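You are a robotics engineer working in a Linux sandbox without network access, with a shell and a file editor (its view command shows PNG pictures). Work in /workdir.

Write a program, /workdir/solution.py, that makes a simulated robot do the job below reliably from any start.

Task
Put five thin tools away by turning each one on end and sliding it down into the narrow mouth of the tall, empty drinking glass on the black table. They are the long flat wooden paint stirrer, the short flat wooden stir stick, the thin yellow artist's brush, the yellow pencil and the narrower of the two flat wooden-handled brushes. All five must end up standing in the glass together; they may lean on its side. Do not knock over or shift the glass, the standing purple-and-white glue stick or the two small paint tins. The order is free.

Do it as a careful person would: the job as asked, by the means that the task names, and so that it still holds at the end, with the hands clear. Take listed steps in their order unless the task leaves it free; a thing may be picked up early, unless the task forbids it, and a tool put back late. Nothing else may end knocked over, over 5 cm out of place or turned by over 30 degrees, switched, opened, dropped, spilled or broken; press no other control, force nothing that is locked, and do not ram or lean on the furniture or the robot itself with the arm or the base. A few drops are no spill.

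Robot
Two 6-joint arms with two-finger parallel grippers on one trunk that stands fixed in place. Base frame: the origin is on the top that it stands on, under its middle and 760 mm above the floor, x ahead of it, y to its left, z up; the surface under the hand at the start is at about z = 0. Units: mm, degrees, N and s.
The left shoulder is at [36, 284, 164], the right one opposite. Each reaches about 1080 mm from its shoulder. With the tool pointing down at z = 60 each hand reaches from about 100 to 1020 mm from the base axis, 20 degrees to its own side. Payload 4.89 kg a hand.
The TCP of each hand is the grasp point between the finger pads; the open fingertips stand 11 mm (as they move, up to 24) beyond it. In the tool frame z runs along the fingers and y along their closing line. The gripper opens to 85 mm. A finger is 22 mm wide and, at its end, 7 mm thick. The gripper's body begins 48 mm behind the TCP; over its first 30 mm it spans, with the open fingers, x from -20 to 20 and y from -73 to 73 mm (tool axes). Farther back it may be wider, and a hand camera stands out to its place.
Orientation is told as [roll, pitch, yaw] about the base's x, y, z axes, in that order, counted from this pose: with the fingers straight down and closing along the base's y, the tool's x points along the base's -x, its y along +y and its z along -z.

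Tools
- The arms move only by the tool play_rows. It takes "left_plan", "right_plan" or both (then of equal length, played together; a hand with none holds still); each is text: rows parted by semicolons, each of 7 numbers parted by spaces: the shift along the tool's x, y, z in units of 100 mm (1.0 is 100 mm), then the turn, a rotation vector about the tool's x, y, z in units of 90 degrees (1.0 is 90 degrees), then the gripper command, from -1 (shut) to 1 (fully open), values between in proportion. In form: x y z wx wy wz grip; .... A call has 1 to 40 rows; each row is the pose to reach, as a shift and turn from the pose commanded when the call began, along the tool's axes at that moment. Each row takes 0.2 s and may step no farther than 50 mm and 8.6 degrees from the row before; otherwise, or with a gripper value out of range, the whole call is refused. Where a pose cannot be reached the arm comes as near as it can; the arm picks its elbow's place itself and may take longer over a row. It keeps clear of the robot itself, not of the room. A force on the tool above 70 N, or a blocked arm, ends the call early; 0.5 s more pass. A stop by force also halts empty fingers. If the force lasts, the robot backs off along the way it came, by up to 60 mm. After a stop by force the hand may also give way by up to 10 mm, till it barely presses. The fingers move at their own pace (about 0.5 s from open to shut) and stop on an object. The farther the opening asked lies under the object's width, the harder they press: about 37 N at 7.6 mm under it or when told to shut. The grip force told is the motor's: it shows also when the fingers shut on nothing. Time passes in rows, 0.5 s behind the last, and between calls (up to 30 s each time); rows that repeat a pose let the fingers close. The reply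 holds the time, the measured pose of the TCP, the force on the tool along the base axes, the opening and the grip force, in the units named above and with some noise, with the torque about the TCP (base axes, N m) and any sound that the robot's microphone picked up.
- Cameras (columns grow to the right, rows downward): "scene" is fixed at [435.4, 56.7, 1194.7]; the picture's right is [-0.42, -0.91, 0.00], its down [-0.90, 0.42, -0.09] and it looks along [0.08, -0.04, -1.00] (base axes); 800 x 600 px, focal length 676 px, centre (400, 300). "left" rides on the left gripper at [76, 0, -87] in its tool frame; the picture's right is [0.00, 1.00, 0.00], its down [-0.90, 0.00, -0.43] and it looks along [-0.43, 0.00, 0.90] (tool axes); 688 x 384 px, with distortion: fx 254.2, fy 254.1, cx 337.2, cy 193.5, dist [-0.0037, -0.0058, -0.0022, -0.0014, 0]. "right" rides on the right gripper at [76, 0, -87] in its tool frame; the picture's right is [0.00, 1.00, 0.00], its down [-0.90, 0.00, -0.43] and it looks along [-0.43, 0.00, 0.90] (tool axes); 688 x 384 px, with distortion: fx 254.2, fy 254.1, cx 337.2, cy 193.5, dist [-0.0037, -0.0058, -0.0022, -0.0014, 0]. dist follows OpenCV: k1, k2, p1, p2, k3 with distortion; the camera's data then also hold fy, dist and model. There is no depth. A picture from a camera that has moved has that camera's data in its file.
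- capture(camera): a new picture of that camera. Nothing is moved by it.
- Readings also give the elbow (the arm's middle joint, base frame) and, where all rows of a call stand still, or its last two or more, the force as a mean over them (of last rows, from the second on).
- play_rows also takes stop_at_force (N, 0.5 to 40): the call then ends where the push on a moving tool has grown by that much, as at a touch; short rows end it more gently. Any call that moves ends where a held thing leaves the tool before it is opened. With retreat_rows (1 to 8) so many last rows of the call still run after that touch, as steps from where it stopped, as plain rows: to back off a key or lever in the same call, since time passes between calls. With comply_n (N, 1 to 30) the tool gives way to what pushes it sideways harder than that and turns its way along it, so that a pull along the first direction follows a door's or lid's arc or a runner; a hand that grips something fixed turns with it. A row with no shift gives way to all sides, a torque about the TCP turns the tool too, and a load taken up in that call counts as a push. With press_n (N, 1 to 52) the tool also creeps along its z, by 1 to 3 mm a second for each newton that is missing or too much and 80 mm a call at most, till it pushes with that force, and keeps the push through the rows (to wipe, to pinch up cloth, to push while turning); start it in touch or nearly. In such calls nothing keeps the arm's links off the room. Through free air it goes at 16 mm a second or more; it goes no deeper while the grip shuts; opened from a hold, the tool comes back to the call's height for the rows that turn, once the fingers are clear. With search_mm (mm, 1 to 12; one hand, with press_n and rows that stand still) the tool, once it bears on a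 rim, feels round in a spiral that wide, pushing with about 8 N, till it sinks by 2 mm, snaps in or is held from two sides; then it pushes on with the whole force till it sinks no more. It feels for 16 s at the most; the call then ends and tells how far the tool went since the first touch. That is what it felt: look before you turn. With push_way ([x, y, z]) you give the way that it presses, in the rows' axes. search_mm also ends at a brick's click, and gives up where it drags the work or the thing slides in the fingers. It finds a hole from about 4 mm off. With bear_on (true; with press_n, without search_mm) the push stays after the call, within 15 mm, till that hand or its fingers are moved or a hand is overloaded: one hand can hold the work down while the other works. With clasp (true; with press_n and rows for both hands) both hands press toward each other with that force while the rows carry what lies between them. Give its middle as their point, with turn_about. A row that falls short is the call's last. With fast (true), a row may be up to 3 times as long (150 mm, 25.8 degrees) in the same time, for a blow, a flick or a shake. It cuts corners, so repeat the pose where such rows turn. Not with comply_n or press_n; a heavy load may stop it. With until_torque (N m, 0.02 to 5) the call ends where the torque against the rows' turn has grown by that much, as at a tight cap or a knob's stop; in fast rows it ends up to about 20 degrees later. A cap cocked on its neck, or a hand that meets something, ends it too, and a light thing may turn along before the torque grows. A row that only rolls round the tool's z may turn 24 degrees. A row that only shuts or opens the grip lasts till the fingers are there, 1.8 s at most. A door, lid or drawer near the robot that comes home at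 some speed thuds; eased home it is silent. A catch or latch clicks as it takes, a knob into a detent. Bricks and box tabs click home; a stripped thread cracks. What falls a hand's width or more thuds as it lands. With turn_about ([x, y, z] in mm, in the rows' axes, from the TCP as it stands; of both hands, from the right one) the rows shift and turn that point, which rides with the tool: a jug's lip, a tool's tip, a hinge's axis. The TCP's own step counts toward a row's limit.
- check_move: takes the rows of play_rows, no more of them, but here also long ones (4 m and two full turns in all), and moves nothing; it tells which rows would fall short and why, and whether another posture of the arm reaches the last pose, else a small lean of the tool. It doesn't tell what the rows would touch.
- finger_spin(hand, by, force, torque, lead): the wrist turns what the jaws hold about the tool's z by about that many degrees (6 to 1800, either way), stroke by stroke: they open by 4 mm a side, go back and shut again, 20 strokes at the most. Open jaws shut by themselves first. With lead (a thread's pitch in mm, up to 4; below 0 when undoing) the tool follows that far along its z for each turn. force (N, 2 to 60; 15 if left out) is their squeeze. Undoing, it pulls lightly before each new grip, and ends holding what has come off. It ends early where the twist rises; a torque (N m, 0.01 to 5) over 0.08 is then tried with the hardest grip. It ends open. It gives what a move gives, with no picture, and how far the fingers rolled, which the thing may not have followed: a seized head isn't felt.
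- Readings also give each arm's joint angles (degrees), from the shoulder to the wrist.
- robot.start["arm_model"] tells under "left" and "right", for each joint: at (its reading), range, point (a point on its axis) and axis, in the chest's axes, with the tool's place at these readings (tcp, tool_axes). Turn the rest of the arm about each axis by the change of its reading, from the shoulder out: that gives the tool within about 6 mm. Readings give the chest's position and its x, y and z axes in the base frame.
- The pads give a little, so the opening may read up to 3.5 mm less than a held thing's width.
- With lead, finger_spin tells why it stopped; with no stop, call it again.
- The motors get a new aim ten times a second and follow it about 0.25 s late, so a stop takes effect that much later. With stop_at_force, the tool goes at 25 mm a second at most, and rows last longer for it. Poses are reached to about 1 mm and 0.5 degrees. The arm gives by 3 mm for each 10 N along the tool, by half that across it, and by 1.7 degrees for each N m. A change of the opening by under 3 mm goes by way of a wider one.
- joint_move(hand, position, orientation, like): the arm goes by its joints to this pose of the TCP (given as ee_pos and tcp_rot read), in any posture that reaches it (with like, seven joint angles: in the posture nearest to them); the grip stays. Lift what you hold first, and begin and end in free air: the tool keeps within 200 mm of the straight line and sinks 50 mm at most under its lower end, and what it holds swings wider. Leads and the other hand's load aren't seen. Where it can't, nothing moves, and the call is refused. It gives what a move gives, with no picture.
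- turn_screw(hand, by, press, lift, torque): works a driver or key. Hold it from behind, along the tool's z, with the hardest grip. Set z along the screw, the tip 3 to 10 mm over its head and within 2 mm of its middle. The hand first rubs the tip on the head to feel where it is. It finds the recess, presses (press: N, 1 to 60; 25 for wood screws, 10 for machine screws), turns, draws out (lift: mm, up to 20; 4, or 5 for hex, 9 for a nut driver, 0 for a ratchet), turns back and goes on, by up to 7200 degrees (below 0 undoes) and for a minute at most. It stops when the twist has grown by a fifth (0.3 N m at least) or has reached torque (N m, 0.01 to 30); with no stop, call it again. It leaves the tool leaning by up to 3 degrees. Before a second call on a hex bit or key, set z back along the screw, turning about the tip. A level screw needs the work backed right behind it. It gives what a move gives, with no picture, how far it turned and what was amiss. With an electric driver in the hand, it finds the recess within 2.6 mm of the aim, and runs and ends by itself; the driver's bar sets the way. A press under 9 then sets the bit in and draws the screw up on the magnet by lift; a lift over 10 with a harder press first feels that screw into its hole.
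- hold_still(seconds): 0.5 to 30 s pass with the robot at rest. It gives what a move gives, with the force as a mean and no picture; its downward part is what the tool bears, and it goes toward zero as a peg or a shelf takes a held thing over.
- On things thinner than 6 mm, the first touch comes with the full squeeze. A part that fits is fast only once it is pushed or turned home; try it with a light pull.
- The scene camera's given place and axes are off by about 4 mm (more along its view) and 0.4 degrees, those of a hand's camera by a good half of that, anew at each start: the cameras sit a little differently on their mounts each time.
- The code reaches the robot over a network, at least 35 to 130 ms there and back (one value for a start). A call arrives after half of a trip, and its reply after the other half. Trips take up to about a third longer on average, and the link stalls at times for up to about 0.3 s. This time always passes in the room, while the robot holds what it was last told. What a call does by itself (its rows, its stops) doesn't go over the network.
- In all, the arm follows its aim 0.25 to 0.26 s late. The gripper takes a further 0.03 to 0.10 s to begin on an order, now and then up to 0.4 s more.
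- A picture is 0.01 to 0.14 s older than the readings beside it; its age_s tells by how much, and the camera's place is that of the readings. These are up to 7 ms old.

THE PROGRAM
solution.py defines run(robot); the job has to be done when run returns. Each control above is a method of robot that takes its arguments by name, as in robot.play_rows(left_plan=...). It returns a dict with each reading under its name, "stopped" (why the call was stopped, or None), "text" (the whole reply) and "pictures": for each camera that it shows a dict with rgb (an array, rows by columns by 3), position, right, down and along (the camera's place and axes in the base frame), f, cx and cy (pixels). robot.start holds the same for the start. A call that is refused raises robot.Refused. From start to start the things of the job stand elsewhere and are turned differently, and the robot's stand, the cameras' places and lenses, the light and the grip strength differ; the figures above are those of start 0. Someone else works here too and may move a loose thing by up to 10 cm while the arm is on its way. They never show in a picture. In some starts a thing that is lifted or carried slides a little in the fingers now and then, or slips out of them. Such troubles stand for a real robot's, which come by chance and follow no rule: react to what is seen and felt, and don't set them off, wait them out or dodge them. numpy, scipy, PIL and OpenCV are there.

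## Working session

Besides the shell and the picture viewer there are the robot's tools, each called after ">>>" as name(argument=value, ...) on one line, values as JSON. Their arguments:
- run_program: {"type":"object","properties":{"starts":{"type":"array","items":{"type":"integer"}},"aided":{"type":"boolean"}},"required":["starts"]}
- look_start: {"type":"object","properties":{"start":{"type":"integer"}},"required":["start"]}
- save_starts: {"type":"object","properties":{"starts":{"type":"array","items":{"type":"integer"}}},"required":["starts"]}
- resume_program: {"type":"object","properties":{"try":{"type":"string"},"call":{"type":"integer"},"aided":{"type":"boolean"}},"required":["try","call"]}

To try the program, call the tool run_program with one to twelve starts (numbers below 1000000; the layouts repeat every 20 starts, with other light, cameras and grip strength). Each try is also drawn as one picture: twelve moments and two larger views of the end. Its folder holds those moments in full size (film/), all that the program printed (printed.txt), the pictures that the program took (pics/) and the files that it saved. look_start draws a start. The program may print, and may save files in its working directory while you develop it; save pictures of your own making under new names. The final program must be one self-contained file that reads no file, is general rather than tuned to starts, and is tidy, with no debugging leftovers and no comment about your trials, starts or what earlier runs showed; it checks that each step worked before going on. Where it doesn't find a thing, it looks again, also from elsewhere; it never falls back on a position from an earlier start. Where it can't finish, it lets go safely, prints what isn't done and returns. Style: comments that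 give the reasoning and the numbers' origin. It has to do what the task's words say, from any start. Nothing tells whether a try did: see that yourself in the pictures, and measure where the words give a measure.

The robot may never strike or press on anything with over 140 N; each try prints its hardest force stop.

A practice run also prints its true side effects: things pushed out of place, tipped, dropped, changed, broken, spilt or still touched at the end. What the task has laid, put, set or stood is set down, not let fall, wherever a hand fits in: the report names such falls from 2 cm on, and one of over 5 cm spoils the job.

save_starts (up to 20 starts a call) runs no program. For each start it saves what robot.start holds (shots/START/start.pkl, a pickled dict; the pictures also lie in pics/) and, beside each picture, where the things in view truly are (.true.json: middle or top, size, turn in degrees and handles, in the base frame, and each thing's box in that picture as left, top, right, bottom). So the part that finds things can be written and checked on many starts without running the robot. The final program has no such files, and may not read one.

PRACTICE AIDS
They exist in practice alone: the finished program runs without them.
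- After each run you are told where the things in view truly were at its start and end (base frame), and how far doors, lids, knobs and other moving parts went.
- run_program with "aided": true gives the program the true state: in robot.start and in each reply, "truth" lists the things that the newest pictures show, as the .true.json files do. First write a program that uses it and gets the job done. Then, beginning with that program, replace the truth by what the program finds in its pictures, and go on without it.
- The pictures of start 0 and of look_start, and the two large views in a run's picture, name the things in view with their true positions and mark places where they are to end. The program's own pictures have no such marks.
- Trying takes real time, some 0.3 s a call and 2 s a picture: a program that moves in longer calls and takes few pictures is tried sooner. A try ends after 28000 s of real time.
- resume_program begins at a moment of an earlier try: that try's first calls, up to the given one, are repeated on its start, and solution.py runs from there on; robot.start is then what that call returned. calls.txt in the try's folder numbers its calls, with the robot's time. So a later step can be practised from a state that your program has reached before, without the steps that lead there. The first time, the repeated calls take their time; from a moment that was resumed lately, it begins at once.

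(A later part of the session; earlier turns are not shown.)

```bash
cd /workdir && sed -n 1330,1815p solution.py
```

```text
# A tool's true lie scores 0.35 to 0.7, and what merely resembles it up to 0.3; pale wood on the
# white cloth may be as faint as that. In the fingers, where a tool is expected anyway and only a
# part of it may show, less will do.
FOUND, FAINT, CONFIRMED = 0.32, 0.26, 0.22


class Job:
    """The left hand takes the tools. The right one lends its camera, to see from the side how a
    tool sits in the fingers and how it stands in the glass."""

    def __init__(self, robot):
        self.robot = robot
        self.hand, self.watcher = Arm(robot, "left"), Arm(robot, "right")
        self.hand.other, self.watcher.other = self.watcher, self.hand
        self.room = Room()
        self.rng = np.random.default_rng(0)
        self.views, self.clutter, self.surveys = [], None, 0
        self.lost = {}      # by a tool's name: round which point to look for it anew

    # ------------------------------------------------------------ moving and looking

    def travel(self, arm, goal):
        """To a pose, if need be by way of the arm's parking place."""
        route = plan_route(self.room, arm, goal)
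        if route is None and goal[0] is not PARKED[arm.side]:
            self.park(arm)
            route = plan_route(self.room, arm, goal)
        if route is None:
            raise NoWay(f"the {arm.side} arm has no clear way")
        arm.swing(route, goal)

    def park(self, arm):
        if np.linalg.norm(arm.pose[0] - PARKED[arm.side]) > 20:
            self.travel(arm, (PARKED[arm.side], HAND_DOWN))

    def look_at(self, arm, target, *how):
        """A view of a point; see looking_pose()."""
        arm.asked = 85.0
        self.travel(arm, looking_pose(self.room, arm, target, *how))
        return arm.look()

    def look_round(self, arm, target, away, ways):
        """Views of a point in several ways, as for looking_pose(): those that the arm can take."""
        views = []
        for way in ways:
            with suppress(NoWay):
                views.append(self.look_at(arm, target, away, *way))
        return views

    def survey(self):
        """Looks the whole table over, from other places each time, and finds all there is on it."""
        room, views = self.room, []
        aside = heading(120.0 * self.surveys) * 50 * (self.surveys > 0)
        self.surveys += 1
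        for arm, other in ((self.watcher, self.hand), (self.hand, self.watcher)):
            self.park(other)
            arm.asked = 85.0
            for eye, yaw, lift in SURVEY[arm.side]:
                pose = arm.eye_pose(eye + aside, yaw, lift)
                clear = [shifted(pose, rise * UP) for rise in (0, 80)
                         if min(pose_gaps(arm, shifted(pose, rise * UP), 85, room.obstacles(arm))) > 25]
                if clear and plan_route(room, arm, clear[0]):
                    self.travel(arm, clear[0])
                    views.append(arm.look())
        self.views = views
        calibrate(views, [self.hand.mount, self.watcher.mount])
        self.clutter = clutter_map(views)
        for kind, places in find_round_things(views).items():
            # What an earlier survey saw and this one does not may merely be hidden.
            room.round[kind] = places + [old for old in room.round[kind]
                                         if all(np.linalg.norm(old - xy) > 20 for xy in places)]
        if room.glass is None:
            self.find_glass(self.hand, room.round["glass"])
        if room.glass is not None:
            room.lying.clear()
            self.spot([tool for tool in SLOTS if tool.name not in room.inside], views)
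        for view in views:      # only their features are needed from now on
            view.blurred.clear()

    def spot(self, tools, views):
        """Notes where tools lie outside the glass. The best fits claim their places first, as the
        stir stick also fits half of the paint stirrer."""
        room, votes = self.room, Votes(views)
        fits = [(score, tool, lie) for tool in tools for score, lie in search_tool(views, votes, tool, self.rng)]
        unseen = set(tools)
        for score, tool, lie in sorted(fits, key=lambda fit: -fit[0]):
            is_faint = FAINT < score <= FOUND and lie.at(tool.length / 2)[2] < 15
            if (score > FOUND or is_faint) and tool in unseen and not room.is_taken(tool, lie):
                unseen.remove(tool)
                lie = rested(tool, lie)
                if is_faint:
                    lie = self.confirm(self.close_views(tool, lie), tool, lie)
                if lie and not room.is_in_glass(tool, lie):
                    room.lying[tool.name] = tool, lie
                    wide = wide_brush_beside(views, lie, self.rng) if tool is NARROW_BRUSH else None
                    if wide:
                        room.lying[WIDE_BRUSH.name] = WIDE_BRUSH, wide

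    def close_views(self, tool, lie):
        """Views from either side of a lying tool. Its height shows only between views that are well
        apart round its axis, so where one side is blocked, more are taken from the other."""
        # Facing as it will for the grasp spares the wrist a half turn.
        grasp = plan_grasp(self.room, self.hand, tool, lie, for_glass=True)
        middle, yaw = lie.at(tool.length / 2), bearing((grasp.lie if grasp else lie).axis)
        views = []
        for roll in (-27, 27, -50, 50, 0):
            views += self.look_round(self.hand, middle, 120 + 0.55 * tool.length, [(yaw, -12, roll)])
            sides = [angle_about(lie.axis, UP, view.eye - middle) for view in views]
            if views and np.ptp(sides) > np.radians(20):
                break
        return views

    def confirm(self, views, tool, lie):
        """The tool's lie if close views show it within 12 mm of this one, else None."""
        seen, score = find_near(views, tool, lie, self.rng) if views else (lie, 0)
        seen = rested(tool, seen)
        return seen if score > 0.9 * FOUND and seen.off(lie, tool.length) < 12 else None

    def search(self, tool, near):
        """For a tool that is not where it was: first round a point, then over the whole table.
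        Tells whether it was found."""
        lying = self.room.lying
        lying.pop(tool.name, None)
        self.park(self.watcher)
        views = self.look_round(self.hand, np.r_[near[:2], 20], 330,
                                ((0, 12, 0), (0, -15, 25), (0, -15, -25), (-80, -5, 0)))
        if len(views) > 1:
            self.spot([tool], views)
        if tool.name not in lying:
            self.survey()
        return tool.name in lying

    def find_lost(self):
        """Looks for each tool that has fallen or gone: on the table, or else in the glass."""
        while self.lost:
            name, near = self.lost.popitem()
            if not self.search(TOOLS[name], near):
                self.look_into_glass(TOOLS[name])
        self.room.doubts = []

    def find_glass(self, arm, places):
        """Checks the places that may be the glass from close by, and tells whether one of them is.
        Its rim scores 0.34 to 0.57 there, and anything else up to 0.22."""
        room, best, least = self.room, None, 0.25
        room.doubts = [cylinder_balls(xy, 32 + 8 * bool(room.inside), room.top) for xy in places]
        for xy in places[:4]:
            views = self.look_round(arm, np.r_[xy, GLASS_HEIGHT], 190, ((0, 5, 0), (0, -18, 25), (0, -18, -25)))
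            if len(views) < 2:
                continue
            xy, score = fit_glass(views, xy, self.rng)
            if score > least:
                best, least = xy, score
            if score > 0.33:
                break
        if best is None:
            return False
        room.doubts = []
        if room.glass is None or np.linalg.norm(best - room.glass) > 5:
            for _, lie in room.inside.values():
                lie.foot[:2] += best - room.glass
            room.glass = best
        return True

    # ------------------------------------------------------------ taking a tool

    def examine(self, tool):
        """Tells close views of a tool, once they show it where it was last seen, and brings its lie
        and those of its neighbours up to date."""
        room = self.room
        if tool.name not in room.lying:
            self.lost[tool.name] = room.glass
            self.find_lost()
        for _ in range(4):
            if tool.name not in room.lying:
                raise Setback("it is not on the table")
            lie = room.lying[tool.name][1]
            views = self.close_views(tool, lie)
            if not views:
                raise NoWay("the camera has no place to look from")
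            neighbours = [other for other, its_lie in room.lying.values()
                          if other is not tool and ball_gap(other.balls(its_lie), tool.balls(lie)) < 30]
            if neighbours:      # a finger has only 2 or 3 mm to spare between them
                calibrate(self.views + views, [self.hand.mount, self.watcher.mount])
            for each in [tool] + neighbours:
                expected = room.lying[each.name][1]
                seen = self.confirm(views, each, expected)
                if seen:
                    room.lying[each.name] = each, seen
                elif each in SLOTS:
                    self.lost[each.name] = expected.at(each.length / 2)
            has_stayed = tool.name not in self.lost
            self.find_lost()        # also a neighbour, which may now be in the fingers' way
            if has_stayed and tool.name in room.lying:
                return views
        raise Setback("it does not stay where it was seen")

    def slide_free(self, tool):
        """Slides a tool, under the shut fingertips, to where it can be taken."""
        hand, lie = self.hand, self.room.lying[tool.name][1]
        pose, shift = plan_slide(self.room, hand, tool, lie)
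        hand.grip(0)
        self.travel(hand, shifted(pose, 40 * UP))
        hand.line(shifted(pose, 14 * UP))
        hand.settle(shifted(pose, 14 * UP))
        if hand.feel(shifted(pose, -6 * UP), force=2.5, step=1.0):
            # The rubber pads hold it better than the table does; 4 N is 50 times its weight.
            hand.play([shifted(hand.pose, step) for step in np.linspace(0, shift, 25)],
                      press_n=4, push_way=(-UP @ hand.pose[1]).tolist())
            self.room.lying[tool.name] = tool, Lie(lie.foot + shift, lie.axis, lie.across)
        hand.line(shifted(hand.pose, 40 * UP))

    def take(self, tool):
        """Picks a tool up. Tells whether it is held in a way that serves for the glass."""
        hand, room = self.hand, self.room
        self.park(self.watcher)
        for _ in range(3):
            views = self.examine(tool)
            lie = room.lying[tool.name][1]
            for_glass = plan_grasp(room, hand, tool, lie, for_glass=True)
            grasp = for_glass or plan_grasp(room, hand, tool, lie, for_glass=False)
            if not grasp:
                self.slide_free(tool)
                continue
            room.misses.append(grasp.lie.at(grasp.station))     # until the tool is lifted
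            hand.grip(grasp.opening)
            self.travel(hand, grasp.above(40))
            hand.line(grasp.above(22))
            # A last look, since things get moved while the arm is on its way. A tool in glare still
            # scores 0.14, and the place that one has left up to 0.07.
            view, lie = hand.look(), lie if grasp.tool is tool else lie.upended(tool.length)
            seen, score = fit_lie([view], grasp.tool, lie, [4, 1.5, 0, 1.5, 0, 0], self.rng)
            if score > 0.11 and seen.off(lie, tool.length) < 5:
                break
            hand.line(grasp.above(60))
        else:
            raise Setback("it does not stay where it was seen")
        lie = rested(grasp.tool, fit_lie(views + [view], grasp.tool, lie, [1.5, 0.7, 1.5, 0.7, 1.5, 0], self.rng)[0])
        grasp = grasp.at(lie)

        self.close_on(grasp)
        del room.lying[tool.name]
        room.bedded.discard(tool.name)
        hand.line(shifted(hand.pose, 25 * grasp.lie.normal))
        room.misses.clear()
        drawn_out = shifted(hand.pose, plan_way_out(room, hand))
        hand.line(drawn_out, shifted(drawn_out, 25 * UP))
        # Less than its width between the pads means that it has turned over.
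        return bool(for_glass) and hand.opening > grasp.width - 3.5

    def close_on(self, grasp):
        """Goes down round a tool and shuts the fingers on it."""
        hand, room, lie = self.hand, self.room, grasp.lie
        hand.line(grasp.above(grasp.depth + 8))
        hand.settle(grasp.above(grasp.depth + 8))
        # The fingertips find the surface under a tool by touch. The table's height is known well,
        # that of anything else only from the pictures.
        hand.feel(grasp.above(-4 * grasp.on_surface), force=2.5, step=1.0)
        early = (hand.pose[0] - grasp.pose[0]) @ lie.normal
        if early > (4.5 if grasp.tool.name in room.bedded else 2.5):
            room.bedded.add(grasp.tool.name)
            hand.line(grasp.above(40))
            raise Setback("the fingers met something on the way down")
        hand.grip(0)
        # A fold of the cloth reads up to 2.5 mm, and no tool that little unless it stood on its edge.
        on_edge = abs(room.lying[grasp.tool.name][1].across[2]) > 0.5
        if not (0.7 * min(grasp.tool.thickness, 4) if on_edge else 3) < hand.opening < grasp.width + 3.5:
            hand.grip(grasp.opening)
            hand.line(grasp.above(40))
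            raise Setback("the fingers did not close on it")
        # Closing has brought it midway between the fingers.
        in_hand = lie.into(hand.pose)
        hand.held = grasp.tool, Lie(in_hand.foot * [1, 0, 1], in_hand.axis * [1, 0, 1], in_hand.across * [0, 1, 0])

    def lay_down(self):
        """Lays the held tool flat on a free place."""
        hand = self.hand
        tool = hand.held[0]
        self.park(self.watcher)
        for _ in range(2):      # once more if it turns over on the way
            by_faces = hand.holds_by_faces
            lie, pose = plan_lay_down(self.room, hand, self.clutter)
            self.travel(hand, shifted(pose, 45 * UP))
            if hand.holds_by_faces == by_faces:
                break
        touched = hand.feel(shifted(pose, 12 * UP), force=2.5, step=5) \
            or hand.feel(shifted(pose, -5 * UP), force=2.5, step=1.5)
        if not touched and hand.held[1].out_of(hand.pose).at(tool.length / 2)[2] > 20:
            self.room.misses.append(lie.at(tool.length / 2))
            hand.line(shifted(pose, 45 * UP))
            raise Setback("nothing bears it where it was to be laid")
        if hand.pose[0][2] > pose[0][2] + 10:
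            # One end has come down first. A firmer push swings it flat between the pads.
            hand.feel(shifted(pose, 3 * UP), force=8, step=1.5)
        if touched:
            hand.line(shifted(hand.pose, 1.0 * UP))
        self.let_go(12)
        self.room.lying[tool.name] = (tool, lie) if tool in SLOTS else (tool.upended, lie.upended(tool.length))
        hand.line(shifted(hand.pose, 50 * UP))

    def let_go(self, wider):
        self.hand.held = None
        self.hand.grip(self.hand.opening + wider)

    # ------------------------------------------------------------ the glass

    def watch(self):
        """The right camera's view of the glass and of what hangs over it, square to the hand."""
        return self.look_at(self.watcher, np.r_[self.room.glass, 130], 350, APPROACH + 90, 28)

    def measure_hold(self):
        """Finds how the tool sits in the fingers, where it may have slid or swung."""
        hand = self.hand
        views = [self.watch(), hand.look()]
        if hand.holds_by_faces:
            raise Setback("it has turned over in the fingers")
        tool, in_hand = hand.held
        lie, score = find_in_fingers(views, tool, in_hand, hand.pose, self.rng)
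        if score < CONFIRMED:
            raise Setback("it is not seen in the fingers")
        hand.held = tool, lie.into(hand.pose)

    def glass_has_stayed(self):
        """The right camera looks down on the rim, past the hand that waits over it. One such view
        scores 0.31 and more, and places the glass within 5 mm."""
        glass = self.room.glass
        views = self.look_round(self.watcher, np.r_[glass, GLASS_HEIGHT], 230, [(APPROACH, 0, 0, ASIDE)])
        xy, score = fit_glass(views, glass, self.rng) if views else (glass, 0)
        return score > 0.28 and np.linalg.norm(xy - glass) < 6

    def follow_glass(self):
        """Finds the glass again, within the 10 cm that it may have been moved."""
        was = self.room.glass
        self.park(self.hand)
        views = self.look_round(self.watcher, np.r_[was, GLASS_HEIGHT], 300,
                                ((0, 10, 0), (0, -18, 25), (0, -18, -25), (60, -25, 0)))
        places = [xy for _, xy in rim_peaks(views, "glass") if np.linalg.norm(xy - was) < 130] if views else []
        if not self.find_glass(self.watcher, places + [was]):
            raise Setback("the glass is not where it was")
        self.park(self.watcher)

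    def hover(self, slot):
        """Turns the held tool on end over the glass, its foot above all that stands in there."""
        lie, _ = plan_way_in(self.room, self.hand, slot, [], self.rng)
        rise = self.room.top - GLASS_FLOOR + 25
        self.travel(self.hand, shifted(carrying_pose(self.hand.held[1], lie), rise * lie.axis))

    def stand_in_glass(self, slot):
        """Slides the held tool down to the glass's floor and lets go."""
        hand, room = self.hand, self.room
        self.hover(slot)
        if not self.glass_has_stayed():
            self.follow_glass()
            self.hover(slot)
        blocked = []
        for _ in range(4):
            self.measure_hold()
            tool, in_hand = hand.held
            lie, drop = plan_way_in(room, hand, slot, blocked, self.rng)
            pose = carrying_pose(in_hand, lie)
            entry = shifted(pose, (room.top - GLASS_FLOOR + 12) * lie.axis)
            hand.line(entry)
            hand.settle(entry)
            # Long rows for most of the way, short ones for a gentle touch of the floor.
            if not hand.feel(shifted(pose, (max(drop, 0) + 10) * lie.axis), force=2.0, step=7):
                hand.feel(shifted(pose, drop * lie.axis), force=2.0, step=1.2)
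            reached = in_hand.out_of(hand.pose)
            if reached.foot[2] < GLASS_FLOOR + max(MOST_DROP, drop + 4):
                break
            blocked.append(lie)
            hand.line(shifted(hand.pose, (room.top + 25 - reached.foot[2]) * lie.axis))
        else:
            raise Setback("its way into the glass is blocked")
        self.let_go(7)
        room.inside[tool.name] = tool, Lie(np.r_[reached.foot[:2], GLASS_FLOOR], reached.axis, reached.across)
        hand.line(shifted(hand.pose, -55 * hand.pose[1][:, 2]))

    def look_into_glass(self, newcomer):
        """Finds how the tools stand in the glass. Tells whether the newcomer is seen among them."""
        room = self.room
        mouth = np.r_[room.glass, 110]
        views = [self.look_at(self.hand, mouth, 250, APPROACH, 22), self.watch(),
                 self.look_at(self.hand, mouth, 250, APPROACH, -5, -35)]
        upright = Lie(np.r_[room.glass, GLASS_FLOOR], UP)
        guesses = [room.inside[newcomer.name]] if newcomer.name in room.inside \
            else [(newcomer, upright), (newcomer.upended, upright)]
        (seen, score), tool = max(((find_in_glass(views, tool, lie, room.glass, self.rng), tool)
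                                   for tool, lie in guesses), key=lambda fit: fit[0][1])
        is_there = score > FOUND + 0.08 * room.is_taken(tool, seen)
        if is_there:
            room.inside[tool.name] = tool, seen
        for name, (tool, lie) in room.inside.items():
            if name != newcomer.name:
                # They hide each other, so one is taken to have moved only if that fits clearly better.
                seen, score = find_in_glass(views, tool, lie, room.glass, self.rng)
                if score > max(FOUND, lie_score(views, tool, lie) + 0.04) and not room.is_taken(tool, seen):
                    room.inside[name] = tool, seen
        return is_there

    # ------------------------------------------------------------ all of it

    def clear_round(self, tool):
        """Lays aside a tool that is in the way of this one. The higher it lies, the farther it
        hinders, as the hand widens upward."""
        balls = tool.balls(self.room.lying[tool.name][1])
        for other, lie in self.room.lying.values():
            if other in SLOTS and other is not tool \
                    and ball_gap(other.balls(lie), balls) < 25 + 1.5 * lie.at(other.length / 2)[2]:
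                self.take(other)
                self.lay_down()
                return

    def put_away(self, tool):
        room = self.room
        try:
            serves = self.take(tool)
        except NoRoom:
            self.clear_round(tool)
            raise
        if not serves:
            self.lay_down()
            if not self.take(tool):
                raise Setback("it cannot be held by its end")
        self.stand_in_glass(SLOTS[tool])
        if not self.look_into_glass(tool):
            # The others may hide it: it counts as inside if it is nowhere on the table.
            released = room.inside.pop(tool.name)
            if self.search(tool, room.glass):
                raise Setback("it did not stay in the glass")
            room.inside[tool.name] = released

    def recover(self):
        """After a setback: the hand comes free and empty, and what it has dropped is looked for."""
        hand, room = self.hand, self.room
        if hand.held and hand.is_empty:
            tool = hand.held[0]
            hand.held, self.lost[tool.name] = None, hand.pose[0]
            # Until it is found, it may as well have come to stand in the glass or against it.
            room.doubts = [cylinder_balls(room.glass, 45, GLASS_FLOOR + tool.length)]
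        if hand.held:
            self.lay_down()
        elif hand.pose[0][2] < 260:
            hand.line(shifted(hand.pose, 60 * UP))
        self.find_lost()

    def attempt(self, title, step, *arguments):
        """Tells whether a step went through."""
        try:
            step(*arguments)
        except (Setback, self.robot.Refused) as setback:
            print(f"{title}: {setback}")
            return False
        return True

    def do(self):
        room = self.room
        for _ in range(3):
            if room.glass is None or any(len(room.round[kind]) < count for kind, count in EXPECTED.items()):
                self.attempt("looking round", self.survey)
        if room.glass is None:
            raise Setback("the glass is nowhere to be seen")
        # Six tries for each tool, and four more at the end, when the others are out of its way.
        for tool in [tool for tries in (6, 4) for tool in SLOTS for _ in range(tries)]:
            if tool.name in room.inside or self.attempt(tool.name, self.put_away, tool):
                continue
            if not any(self.attempt("recovering", self.recover) for _ in range(5)) and self.hand.held:
                raise Setback("the hand does not come free")

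    def withdraw(self):
        """Both hands end empty and away from the things. What is still held is set down there."""
        hand = self.hand
        if hand.is_empty:
            hand.held = None
        for arm in (self.watcher, hand):
            self.park(arm)
        if hand.held:
            hand.feel(shifted(hand.pose, -hand.pose[0][2] * UP), force=4, step=4)
            self.let_go(20)
            hand.line(shifted(hand.pose, 150 * UP))


def run(robot):
    job = Job(robot)
    job.attempt("stopped", job.do)
    job.attempt("withdrawing", job.withdraw)
    left = [tool.name for tool in SLOTS if tool.name not in job.room.inside]
    print("not in the glass: " + ", ".join(left) if left else "all five tools stand in the glass")
```

```bash
cd /workdir && cp solution.py final_020.py && rm -rf src_020 && cp -r src src_020 && python3 -c "import ast;ast.parse(open('solution.py').read())"
```

```text
(no output)
```

>>> run_program(starts=[301,303,304,307,308,311])

```text
start 301: the program ran to its end; ended at 597 s after 234 calls; force stops 0; side effects: none; picture: runs/020_start301/film.png
truly, at the start (base frame, mm): wooden paint paddle middle [500.0, 230.0, 74.0], turned -90.0 degrees; tall glass middle [583.0, 87.0, 75.0], turned 68.0 degrees; round display stand middle [604.0, -166.0, 34.0], turned -90.0 degrees; yellow artist brush middle [375.0, -164.0, 42.0], turned 0.0 degrees; pencil middle [707.0, 258.0, 4.0], turned -159.0 degrees; narrow chip brush middle [382.0, -188.0, 46.0], turned -6.0 degrees; wooden stir stick middle [830.0, 50.0, 73.0], turned -90.0 degrees; glue stick middle [978.0, 176.0, 49.0], turned 74.0 degrees; gold glitter paint flip lid middle [565.0, -57.0, 159.0], turned to -0.0 degrees (shut 0.0, open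 150.0); pearl paint flip lid middle [585.0, -268.0, 159.0], turned to -0.0 degrees (shut 0.0, open 150.0); silver glitter paint flip lid middle [589.0, -88.0, 159.0], turned to -0.0 degrees (shut 0.0, open 150.0); gold paint flip lid middle [611.0, -222.0, 159.0], turned to -0.0 degrees (shut 0.0, open 150.0); brown jar lid middle [661.0, -140.0, 185.0], turned -89.0 degrees; black bottle cap middle [565.0, -57.0, 148.0], turned -93.0 degrees; black bottle cap middle [586.0, -268.0, 148.0], turned -86.0 degrees; black bottle cap middle [589.0, -88.0, 148.0], turned -76.0 degrees
truly, at the end (base frame, mm): wooden paint paddle middle [564.0, 99.0, 139.0], turned -31.0 degrees; tall glass middle [583.0, 87.0, 75.0], turned 68.0 degrees; round display stand middle [604.0, -166.0, 34.0], turned -90.0 degrees; yellow artist brush middle [575.0, 69.0, 103.0], turned -85.0 degrees; pencil middle [599.0, 99.0, 99.0], turned 165.0 degrees; narrow chip brush middle [596.0, 80.0, 111.0], turned -30.0 degrees; wooden stir stick middle [602.0, 78.0, 89.0], turned 165.0 degrees; glue stick middle [978.0, 176.0, 49.0], turned 74.0 degrees; old picture on canvas middle [365.0, 485.0, 9.0], turned -90.0 degrees; pearl paint flip lid middle [585.0, -268.0, 159.0], turned to -0.0 degrees (shut 0.0, open 150.0); black bottle cap middle [586.0, -268.0, 148.0], turned -86.0 degrees; white rag middle [418.0, -351.0, 10.0]; rinsing jar middle [500.0, -630.0, 58.0], turned -90.0 degrees; wide chip brush middle [384.0, -233.0, 42.0], turned -10.0 degrees; silver paint flip lid middle [630.0, -285.0, 159.0], turned to -0.0 degrees (shut 0.0, open 150.0); black bottle cap middle [630.0, -285.0, 148.0], turned -70.0 degrees
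truly, parts that move: gold glitter paint flip lid turns from 0 (shut) to 150 (open) degrees: -0 at the start, -0 to -0 on the way, -0 at the end; pearl paint flip lid turns from 0 (shut) to 150 (open) degrees: -0 at the start, -0 to -0 on the way, -0 at the end; silver glitter paint flip lid turns from 0 (shut) to 150 (open) degrees: -0 at the start, -0 to -0 on the way, -0 at the end; gold paint flip lid turns from 0 (shut) to 150 (open) degrees: -0 at the start, -0 to -0 on the way, -0 at the end; silver paint flip lid turns from 0 (shut) to 150 (open) degrees: -0 at the start, -0 to -0 on the way, -0 at the end
all five tools stand in the glass

start 303: the program ran to its end; ended at 653 s after 255 calls; force stops 0; side effects: none; picture: runs/020_start303/film.png
truly, at the start (base frame, mm): wooden paint paddle middle [500.0, 180.0, 74.0], turned -90.0 degrees; tall glass middle [600.0, 174.0, 75.0], turned -51.0 degrees; round display stand middle [604.0, -216.0, 34.0], turned -90.0 degrees; yellow artist brush middle [375.0, -214.0, 42.0], turned 0.0 degrees; pencil middle [764.0, 187.0, 4.0], turned -88.0 degrees; narrow chip brush middle [382.0, -238.0, 46.0], turned -6.0 degrees; wooden stir stick middle [830.0, 0.0, 73.0], turned -90.0 degrees; glue stick middle [827.0, 134.0, 49.0], turned 66.0 degrees; silver glitter paint flip lid middle [589.0, -138.0, 159.0], turned to -0.0 degrees (shut 0.0, open 150.0); gold glitter paint flip lid middle [565.0, -107.0, 159.0], turned to -0.0 degrees (shut 0.0, open 150.0); brown jar lid middle [661.0, -190.0, 185.0], turned -89.0 degrees; black bottle cap middle [589.0, -138.0, 148.0], turned -76.0 degrees; black bottle cap middle [565.0, -107.0, 148.0], turned -93.0 degrees; gold paint flip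 lid middle [611.0, -272.0, 159.0], turned to -0.0 degrees (shut 0.0, open 150.0); black bottle cap middle [611.0, -272.0, 148.0], turned -98.0 degrees; pearl paint flip lid middle [585.0, -318.0, 159.0], turned to -0.0 degrees (shut 0.0, open 150.0)
truly, at the end (base frame, mm): wooden paint paddle middle [581.0, 185.0, 139.0], turned -35.0 degrees; tall glass middle [600.0, 174.0, 75.0], turned -51.0 degrees; round display stand middle [604.0, -216.0, 34.0], turned -90.0 degrees; yellow artist brush middle [593.0, 155.0, 103.0], turned -74.0 degrees; pencil middle [616.0, 186.0, 99.0], turned 169.0 degrees; narrow chip brush middle [613.0, 167.0, 111.0], turned -30.0 degrees; wooden stir stick middle [619.0, 163.0, 89.0], turned 132.0 degrees; glue stick middle [827.0, 134.0, 49.0], turned 66.0 degrees; pearl paint flip lid middle [585.0, -318.0, 159.0], turned to -0.0 degrees (shut 0.0, open 150.0); black bottle cap middle [586.0, -318.0, 148.0], turned -86.0 degrees; old picture on canvas middle [365.0, 435.0, 9.0], turned -90.0 degrees; wide chip brush middle [383.0, -284.0, 42.0], turned -10.0 degrees; white rag middle [418.0, -401.0, 10.0]; silver paint flip lid middle [630.0, -335.0, 159.0], turned to -0.0 degrees (shut 0.0, open 150.0); black bottle cap middle [630.0, -335.0, 148.0], turned -70.0 degrees; gold paint flip lid middle [611.0, -272.0, 159.0], turned to -0.0 degrees (shut 0.0, open 150.0)
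truly, parts that move: silver glitter paint flip lid turns from 0 (shut) to 150 (open) degrees: -0 at the start, -0 to -0 on the way, -0 at the end; gold glitter paint flip lid turns from 0 (shut) to 150 (open) degrees: -0 at the start, -0 to -0 on the way, -0 at the end; gold paint flip lid turns from 0 (shut) to 150 (open) degrees: -0 at the start, -0 to -0 on the way, -0 at the end; pearl paint flip lid turns from 0 (shut) to 150 (open) degrees: -0 at the start, -0 to -0 on the way, -0 at the end; silver paint flip lid turns from 0 (shut) to 150 (open) degrees: -0 at the start, -0 to -0 on the way, -0 at the end
all five tools stand in the glass

start 304: the program ran to its end; ended at 588 s after 237 calls; force stops 0; side effects: none; picture: runs/020_start304/film.png
truly, at the start (base frame, mm): wooden paint paddle middle [500.0, 230.0, 74.0], turned -90.0 degrees; tall glass middle [580.0, 120.0, 75.0], turned -90.0 degrees; round display stand middle [604.0, -166.0, 34.0], turned -90.0 degrees; yellow artist brush middle [375.0, -164.0, 42.0], turned 0.0 degrees; pencil middle [722.0, 205.0, 4.0], turned -68.0 degrees; narrow chip brush middle [382.0, -188.0, 46.0], turned -6.0 degrees; wooden stir stick middle [830.0, 50.0, 73.0], turned -90.0 degrees; glue stick middle [1067.0, 247.0, 49.0], turned 156.0 degrees; gold glitter paint flip lid middle [565.0, -57.0, 159.0], turned to -0.0 degrees (shut 0.0, open 150.0); black bottle cap middle [565.0, -57.0, 148.0], turned -93.0 degrees; silver glitter paint flip lid middle [589.0, -88.0, 159.0], turned to -0.0 degrees (shut 0.0, open 150.0); black bottle cap middle [589.0, -88.0, 148.0], turned -76.0 degrees; brown jar lid middle [661.0, -140.0, 185.0], turned -89.0 degrees; gold paint flip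 lid middle [611.0, -222.0, 159.0], turned to -0.0 degrees (shut 0.0, open 150.0); gold glitter paint bottle middle [565.0, -57.0, 107.0], turned -93.0 degrees; pearl paint flip lid middle [585.0, -268.0, 159.0], turned to -0.0 degrees (shut 0.0, open 150.0)
truly, at the end (base frame, mm): wooden paint paddle middle [561.0, 132.0, 139.0], turned -28.0 degrees; tall glass middle [580.0, 120.0, 75.0], turned -90.0 degrees; round display stand middle [604.0, -166.0, 34.0], turned -90.0 degrees; yellow artist brush middle [578.0, 101.0, 103.0], turned -49.0 degrees; pencil middle [596.0, 131.0, 100.0], turned 171.0 degrees; narrow chip brush middle [594.0, 112.0, 111.0], turned -31.0 degrees; wooden stir stick middle [600.0, 111.0, 89.0], turned 155.0 degrees; glue stick middle [1067.0, 247.0, 49.0], turned 156.0 degrees; old picture on canvas middle [365.0, 485.0, 9.0], turned -90.0 degrees; pearl paint flip lid middle [585.0, -268.0, 159.0], turned to -0.0 degrees (shut 0.0, open 150.0); black bottle cap middle [586.0, -268.0, 148.0], turned -86.0 degrees; white rag middle [418.0, -351.0, 10.0]; rinsing jar middle [500.0, -630.0, 58.0], turned -90.0 degrees; wide chip brush middle [383.0, -233.0, 42.0], turned -10.0 degrees; silver paint flip lid middle [630.0, -285.0, 159.0], turned to -0.0 degrees (shut 0.0, open 150.0); black bottle cap middle [630.0, -285.0, 148.0], turned -70.0 degrees
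truly, parts that move: gold glitter paint flip lid turns from 0 (shut) to 150 (open) degrees: -0 at the start, -0 to -0 on the way, -0 at the end; silver glitter paint flip lid turns from 0 (shut) to 150 (open) degrees: -0 at the start, -0 to -0 on the way, -0 at the end; gold paint flip lid turns from 0 (shut) to 150 (open) degrees: -0 at the start, -0 to -0 on the way, -0 at the end; pearl paint flip lid turns from 0 (shut) to 150 (open) degrees: -0 at the start, -0 to -0 on the way, -0 at the end; silver paint flip lid turns from 0 (shut) to 150 (open) degrees: -0 at the start, -0 to -0 on the way, -0 at the end
all five tools stand in the glass

start 307: the program ran to its end; ended at 615 s after 240 calls; force stops 0; side effects: none; picture: runs/020_start307/film.png
truly, at the start (base frame, mm): wooden paint paddle middle [500.0, 230.0, 74.0], turned -90.0 degrees; tall glass middle [613.0, 192.0, 75.0], turned 106.0 degrees; round display stand middle [604.0, -166.0, 34.0], turned -90.0 degrees; yellow artist brush middle [375.0, -164.0, 42.0], turned 0.0 degrees; pencil middle [758.0, 252.0, 4.0], turned 138.0 degrees; narrow chip brush middle [382.0, -188.0, 46.0], turned -6.0 degrees; wooden stir stick middle [830.0, 50.0, 73.0], turned -90.0 degrees; glue stick middle [885.0, 173.0, 49.0], turned 131.0 degrees; gold glitter paint flip lid middle [565.0, -57.0, 159.0], turned to -0.0 degrees (shut 0.0, open 150.0); silver glitter paint flip lid middle [589.0, -88.0, 159.0], turned to -0.0 degrees (shut 0.0, open 150.0); black bottle cap middle [565.0, -57.0, 148.0], turned -93.0 degrees; black bottle cap middle [589.0, -88.0, 148.0], turned -76.0 degrees; brown jar lid middle [661.0, -140.0, 185.0], turned -89.0 degrees; gold paint flip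 lid middle [611.0, -222.0, 159.0], turned to -0.0 degrees (shut 0.0, open 150.0); pearl paint flip lid middle [585.0, -268.0, 159.0], turned to -0.0 degrees (shut 0.0, open 150.0); black bottle cap middle [611.0, -222.0, 148.0], turned -98.0 degrees
truly, at the end (base frame, mm): wooden paint paddle middle [594.0, 203.0, 139.0], turned -26.0 degrees; tall glass middle [613.0, 192.0, 75.0], turned 106.0 degrees; round display stand middle [604.0, -166.0, 34.0], turned -90.0 degrees; yellow artist brush middle [606.0, 173.0, 103.0], turned -66.0 degrees; pencil middle [629.0, 205.0, 100.0], turned -16.0 degrees; narrow chip brush middle [627.0, 185.0, 111.0], turned -30.0 degrees; wooden stir stick middle [632.0, 182.0, 89.0], turned 151.0 degrees; glue stick middle [885.0, 173.0, 49.0], turned 131.0 degrees; old picture on canvas middle [365.0, 485.0, 9.0], turned -90.0 degrees; pearl paint flip lid middle [585.0, -268.0, 159.0], turned to -0.0 degrees (shut 0.0, open 150.0); black bottle cap middle [586.0, -268.0, 148.0], turned -86.0 degrees; white rag middle [418.0, -351.0, 10.0]; rinsing jar middle [500.0, -630.0, 58.0], turned -90.0 degrees; wide chip brush middle [383.0, -233.0, 42.0], turned -10.0 degrees; silver paint flip lid middle [630.0, -285.0, 159.0], turned to -0.0 degrees (shut 0.0, open 150.0); black bottle cap middle [630.0, -285.0, 148.0], turned -70.0 degrees
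truly, parts that move: gold glitter paint flip lid turns from 0 (shut) to 150 (open) degrees: -0 at the start, -0 to -0 on the way, -0 at the end; silver glitter paint flip lid turns from 0 (shut) to 150 (open) degrees: -0 at the start, -0 to -0 on the way, -0 at the end; gold paint flip lid turns from 0 (shut) to 150 (open) degrees: -0 at the start, -0 to -0 on the way, -0 at the end; pearl paint flip lid turns from 0 (shut) to 150 (open) degrees: -0 at the start, -0 to -0 on the way, -0 at the end; silver paint flip lid turns from 0 (shut) to 150 (open) degrees: -0 at the start, -0 to -0 on the way, -0 at the end
all five tools stand in the glass

start 308: the program ran to its end; ended at 590 s after 227 calls; force stops 0; side effects: none; picture: runs/020_start308/film.png
truly, at the start (base frame, mm): wooden paint paddle middle [450.0, 230.0, 74.0], turned -90.0 degrees; tall glass middle [561.0, 231.0, 75.0], turned -147.0 degrees; round display stand middle [554.0, -166.0, 34.0], turned -90.0 degrees; yellow artist brush middle [325.0, -164.0, 42.0], turned 0.0 degrees; pencil middle [661.0, 154.0, 4.0], turned 78.0 degrees; narrow chip brush middle [332.0, -188.0, 46.0], turned -6.0 degrees; wooden stir stick middle [780.0, 50.0, 73.0], turned -90.0 degrees; glue stick middle [827.0, 254.0, 49.0], turned 41.0 degrees; gold glitter paint flip lid middle [515.0, -57.0, 159.0], turned to -0.0 degrees (shut 0.0, open 150.0); silver glitter paint flip lid middle [539.0, -88.0, 159.0], turned to -0.0 degrees (shut 0.0, open 150.0); brown jar lid middle [611.0, -140.0, 185.0], turned -89.0 degrees; black bottle cap middle [515.0, -57.0, 148.0], turned -93.0 degrees; black bottle cap middle [539.0, -88.0, 148.0], turned -76.0 degrees; gold paint flip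 lid middle [561.0, -222.0, 159.0], turned to -0.0 degrees (shut 0.0, open 150.0); black bottle cap middle [561.0, -222.0, 148.0], turned -98.0 degrees; pearl paint flip lid middle [535.0, -268.0, 159.0], turned to -0.0 degrees (shut 0.0, open 150.0)
truly, at the end (base frame, mm): wooden paint paddle middle [542.0, 242.0, 139.0], turned -30.0 degrees; tall glass middle [561.0, 231.0, 75.0], turned -147.0 degrees; round display stand middle [554.0, -166.0, 34.0], turned -90.0 degrees; yellow artist brush middle [556.0, 211.0, 103.0], turned -69.0 degrees; pencil middle [577.0, 243.0, 99.0], turned 164.0 degrees; narrow chip brush middle [574.0, 224.0, 111.0], turned -29.0 degrees; glue stick middle [827.0, 254.0, 49.0], turned 41.0 degrees; pearl paint flip lid middle [535.0, -268.0, 159.0], turned to -0.0 degrees (shut 0.0, open 150.0); black bottle cap middle [536.0, -268.0, 148.0], turned -86.0 degrees; old picture on canvas middle [315.0, 485.0, 9.0], turned -90.0 degrees; silver paint flip lid middle [580.0, -285.0, 159.0], turned to -0.0 degrees (shut 0.0, open 150.0); black bottle cap middle [580.0, -285.0, 148.0], turned -70.0 degrees; rinsing jar middle [450.0, -630.0, 58.0], turned -90.0 degrees; white rag middle [368.0, -351.0, 10.0]; pearl paint bottle middle [536.0, -268.0, 107.0], turned -86.0 degrees; gold paint flip lid middle [561.0, -222.0, 159.0], turned to -0.0 degrees (shut 0.0, open 150.0)
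truly, parts that move: gold glitter paint flip lid turns from 0 (shut) to 150 (open) degrees: -0 at the start, -0 to -0 on the way, -0 at the end; silver glitter paint flip lid turns from 0 (shut) to 150 (open) degrees: -0 at the start, -0 to -0 on the way, -0 at the end; gold paint flip lid turns from 0 (shut) to 150 (open) degrees: -0 at the start, -0 to -0 on the way, -0 at the end; pearl paint flip lid turns from 0 (shut) to 150 (open) degrees: -0 at the start, -0 to -0 on the way, -0 at the end; silver paint flip lid turns from 0 (shut) to 150 (open) degrees: -0 at the start, -0 to -0 on the way, -0 at the end
artist's brush: the left arm has no clear way
all five tools stand in the glass

start 311: the program ran to its end; ended at 557 s after 223 calls; force stops 0; side effects: none; picture: runs/020_start311/film.png
truly, at the start (base frame, mm): wooden paint paddle middle [500.0, 230.0, 74.0], turned -90.0 degrees; tall glass middle [580.0, 120.0, 75.0], turned -90.0 degrees; round display stand middle [604.0, -166.0, 34.0], turned -90.0 degrees; yellow artist brush middle [375.0, -164.0, 42.0], turned 0.0 degrees; pencil middle [666.0, 230.0, 4.0], turned -1.0 degrees; narrow chip brush middle [382.0, -188.0, 46.0], turned -6.0 degrees; wooden stir stick middle [830.0, 50.0, 73.0], turned -90.0 degrees; glue stick middle [960.0, 182.0, 49.0], turned 96.0 degrees; pearl paint flip lid middle [585.0, -268.0, 159.0], turned to -0.0 degrees (shut 0.0, open 150.0); gold paint flip lid middle [611.0, -222.0, 159.0], turned to -0.0 degrees (shut 0.0, open 150.0); silver glitter paint flip lid middle [589.0, -88.0, 159.0], turned to -0.0 degrees (shut 0.0, open 150.0); gold glitter paint flip lid middle [565.0, -57.0, 159.0], turned to -0.0 degrees (shut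 0.0, open 150.0); black bottle cap middle [586.0, -268.0, 148.0], turned -86.0 degrees; brown jar lid middle [661.0, -140.0, 185.0], turned -89.0 degrees; black bottle cap middle [611.0, -222.0, 148.0], turned -98.0 degrees; black bottle cap middle [589.0, -88.0, 148.0], turned -76.0 degrees
truly, at the end (base frame, mm): wooden paint paddle middle [561.0, 132.0, 139.0], turned -41.0 degrees; tall glass middle [580.0, 120.0, 75.0], turned -90.0 degrees; round display stand middle [604.0, -166.0, 34.0], turned -90.0 degrees; yellow artist brush middle [578.0, 102.0, 103.0], turned -47.0 degrees; pencil middle [596.0, 132.0, 100.0], turned -16.0 degrees; narrow chip brush middle [593.0, 113.0, 111.0], turned -29.0 degrees; wooden stir stick middle [599.0, 110.0, 89.0], turned 158.0 degrees; glue stick middle [960.0, 182.0, 49.0], turned 96.0 degrees; old picture on canvas middle [365.0, 485.0, 9.0], turned -90.0 degrees; pearl paint flip lid middle [585.0, -268.0, 159.0], turned to -0.0 degrees (shut 0.0, open 150.0); black bottle cap middle [586.0, -268.0, 148.0], turned -86.0 degrees; white rag middle [418.0, -351.0, 10.0]; rinsing jar middle [500.0, -630.0, 58.0], turned -90.0 degrees; wide chip brush middle [384.0, -233.0, 42.0], turned -10.0 degrees; silver paint flip lid middle [630.0, -285.0, 159.0], turned to -0.0 degrees (shut 0.0, open 150.0); black bottle cap middle [630.0, -285.0, 148.0], turned -70.0 degrees
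truly, parts that move: pearl paint flip lid turns from 0 (shut) to 150 (open) degrees: -0 at the start, -0 to -0 on the way, -0 at the end; gold paint flip lid turns from 0 (shut) to 150 (open) degrees: -0 at the start, -0 to -0 on the way, -0 at the end; silver glitter paint flip lid turns from 0 (shut) to 150 (open) degrees: -0 at the start, -0 to -0 on the way, -0 at the end; gold glitter paint flip lid turns from 0 (shut) to 150 (open) degrees: -0 at the start, -0 to -0 on the way, -0 at the end; silver paint flip lid turns from 0 (shut) to 150 (open) degrees: -0 at the start, -0 to -0 on the way, -0 at the end
all five tools stand in the glass
```

```bash
cd /workdir && cat dev/stickpics.py && python3 dev/stickpics.py 020_start308,561,231 && ls runs/020_start308 runs/020_start308/film && cat runs/020_start308/printed.txt
```

```text
# the right camera's side views of the glass after each insertion (the picture between two left ones)
import sys,glob,cv2,json,numpy as np
rows=[]
for a in sys.argv[1:]:
    r,x,y=a.split(',')
    fs=sorted(glob.glob(f'/workdir/runs/{r}/pics/*.png'),key=lambda f:int(f.split('/')[-1].split('_')[0]))
    S=[(fs[i],fs[i+1]) for i in range(16,len(fs)-1) if 'right' in fs[i] and 'left' in fs[i-1] and 'left' in fs[i+1]]
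    ims=[]
    for f in (S[0][0],S[0][1],S[1][0],S[-1][0],S[-1][1]):
        c=json.load(open(f[:-3]+'json')); im=cv2.imread(f)
        d=np.array([float(x),float(y),115])-c['position']; z=d@c['along']; u=c['cx']+c['f']*(d@c['right'])/z; v=c['cy']+c['f']*(d@c['down'])/z
        s=330/(c['f']*230/z); M=np.array([[s,0,165-s*u],[0,s,165-s*v]]); im=cv2.warpAffine(im,M,(330,330),flags=cv2.INTER_CUBIC)
        im=(255*(im/255)**0.7).astype(np.uint8)[::-1,::-1].copy(); cv2.putText(im,r[9:]+' '+f.split('/')[-1][:-4],(5,20),0,0.6,(0,255,0),2); ims.append(im)
    rows.append(np.hstack(ims))
cv2.imwrite('/workdir/pics/a.png',np.vstack(rows))
runs/020_start308:
calls.txt
film
film.png
pics
printed.txt
solution.py

runs/020_start308/film:
00_0s.png
01_30s.png
02_47s.png
03_85s.png
04_133s.png
05_161s.png
06_212s.png
07_254s.png
08_330s.png
09_410s.png
10_496s.png
11_590s.png
artist's brush: the left arm has no clear way
all five tools stand in the glass
```

View /workdir/runs/020_start308/film.png

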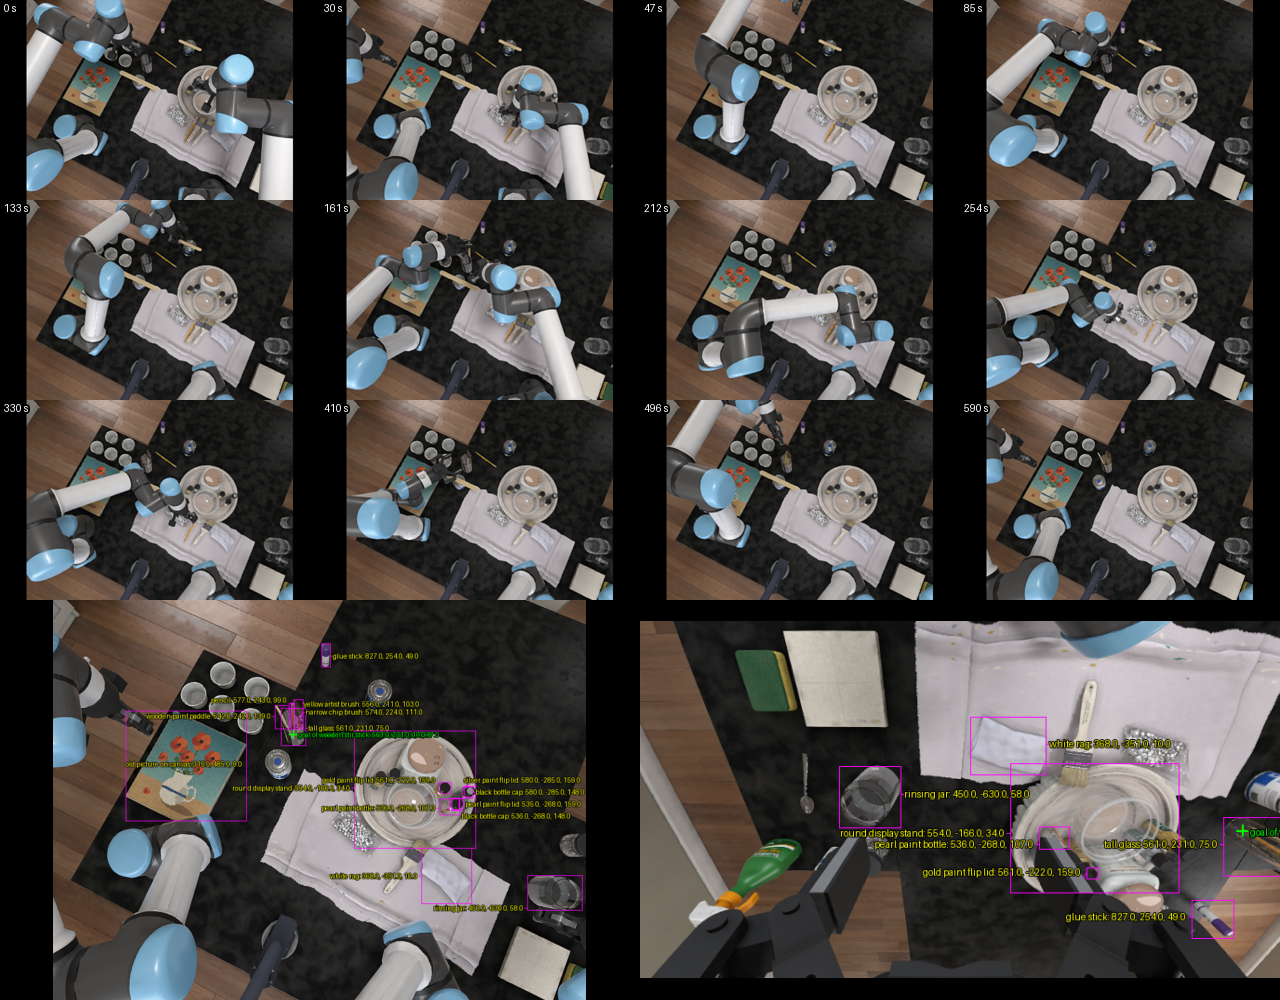

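View /workdir/pics/a.png

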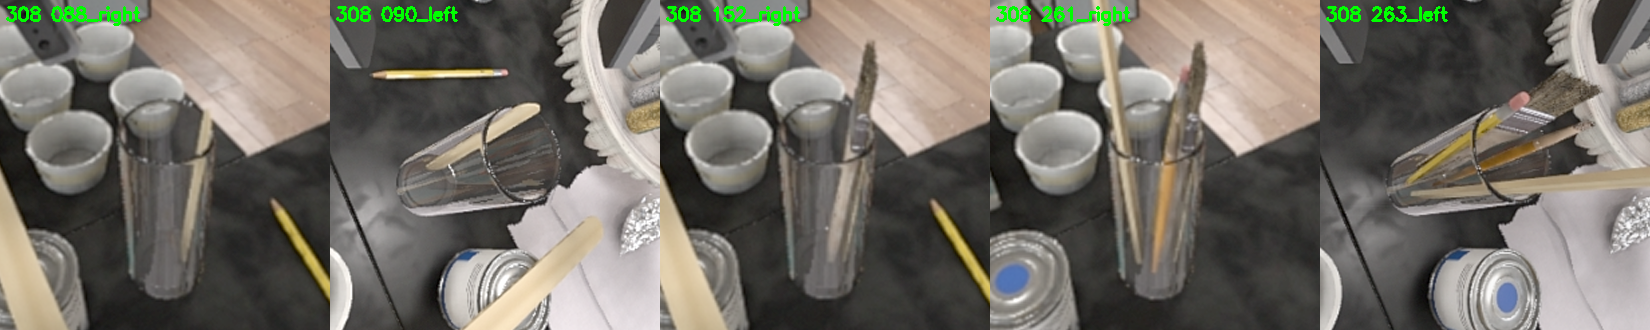

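```bash
cd /workdir && cut -c1-150 runs/020_start308/calls.txt | sed -n 118,175p
```

```text
118 299.9 s play_rows
119 301.3 s play_rows
120 302.5 s play_rows
121 306.7 s play_rows
122 306.8 s capture
123 308.3 s play_rows
124 308.4 s capture
125 311.8 s play_rows
126 311.8 s capture
127 322.1 s play_rows
128 329.9 s play_rows
129 329.9 s capture
130 334.1 s play_rows
131 334.1 s capture
132 337.8 s play_rows
133 340.7 s play_rows
134 341.8 s play_rows
135 341.8 s capture
136 343.0 s play_rows
137 344.0 s play_rows
138 345.0 s play_rows
139 345.9 s play_rows
140 348.9 s play_rows
141 350.3 s play_rows
142 351.2 s play_rows
143 352.7 s play_rows
144 359.3 s play_rows
145 367.4 s play_rows
146 367.4 s capture
147 375.7 s play_rows
148 383.6 s play_rows
149 383.7 s capture
150 383.8 s capture
151 385.0 s play_rows
152 385.9 s play_rows
153 386.9 s play_rows
154 395.3 s play_rows
155 398.2 s play_rows
156 399.6 s play_rows
157 400.8 s play_rows
158 402.4 s play_rows
159 410.3 s play_rows
160 419.0 s play_rows
161 419.1 s capture
162 422.8 s play_rows
163 422.9 s capture
164 424.8 s play_rows
165 427.6 s play_rows
166 428.6 s play_rows
167 428.6 s capture
168 429.9 s play_rows
169 430.9 s play_rows
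170 431.9 s play_rows
171 435.2 s play_rows
172 436.5 s play_rows
173 437.5 s play_rows
174 438.7 s play_rows
175 446.8 s play_rows
```

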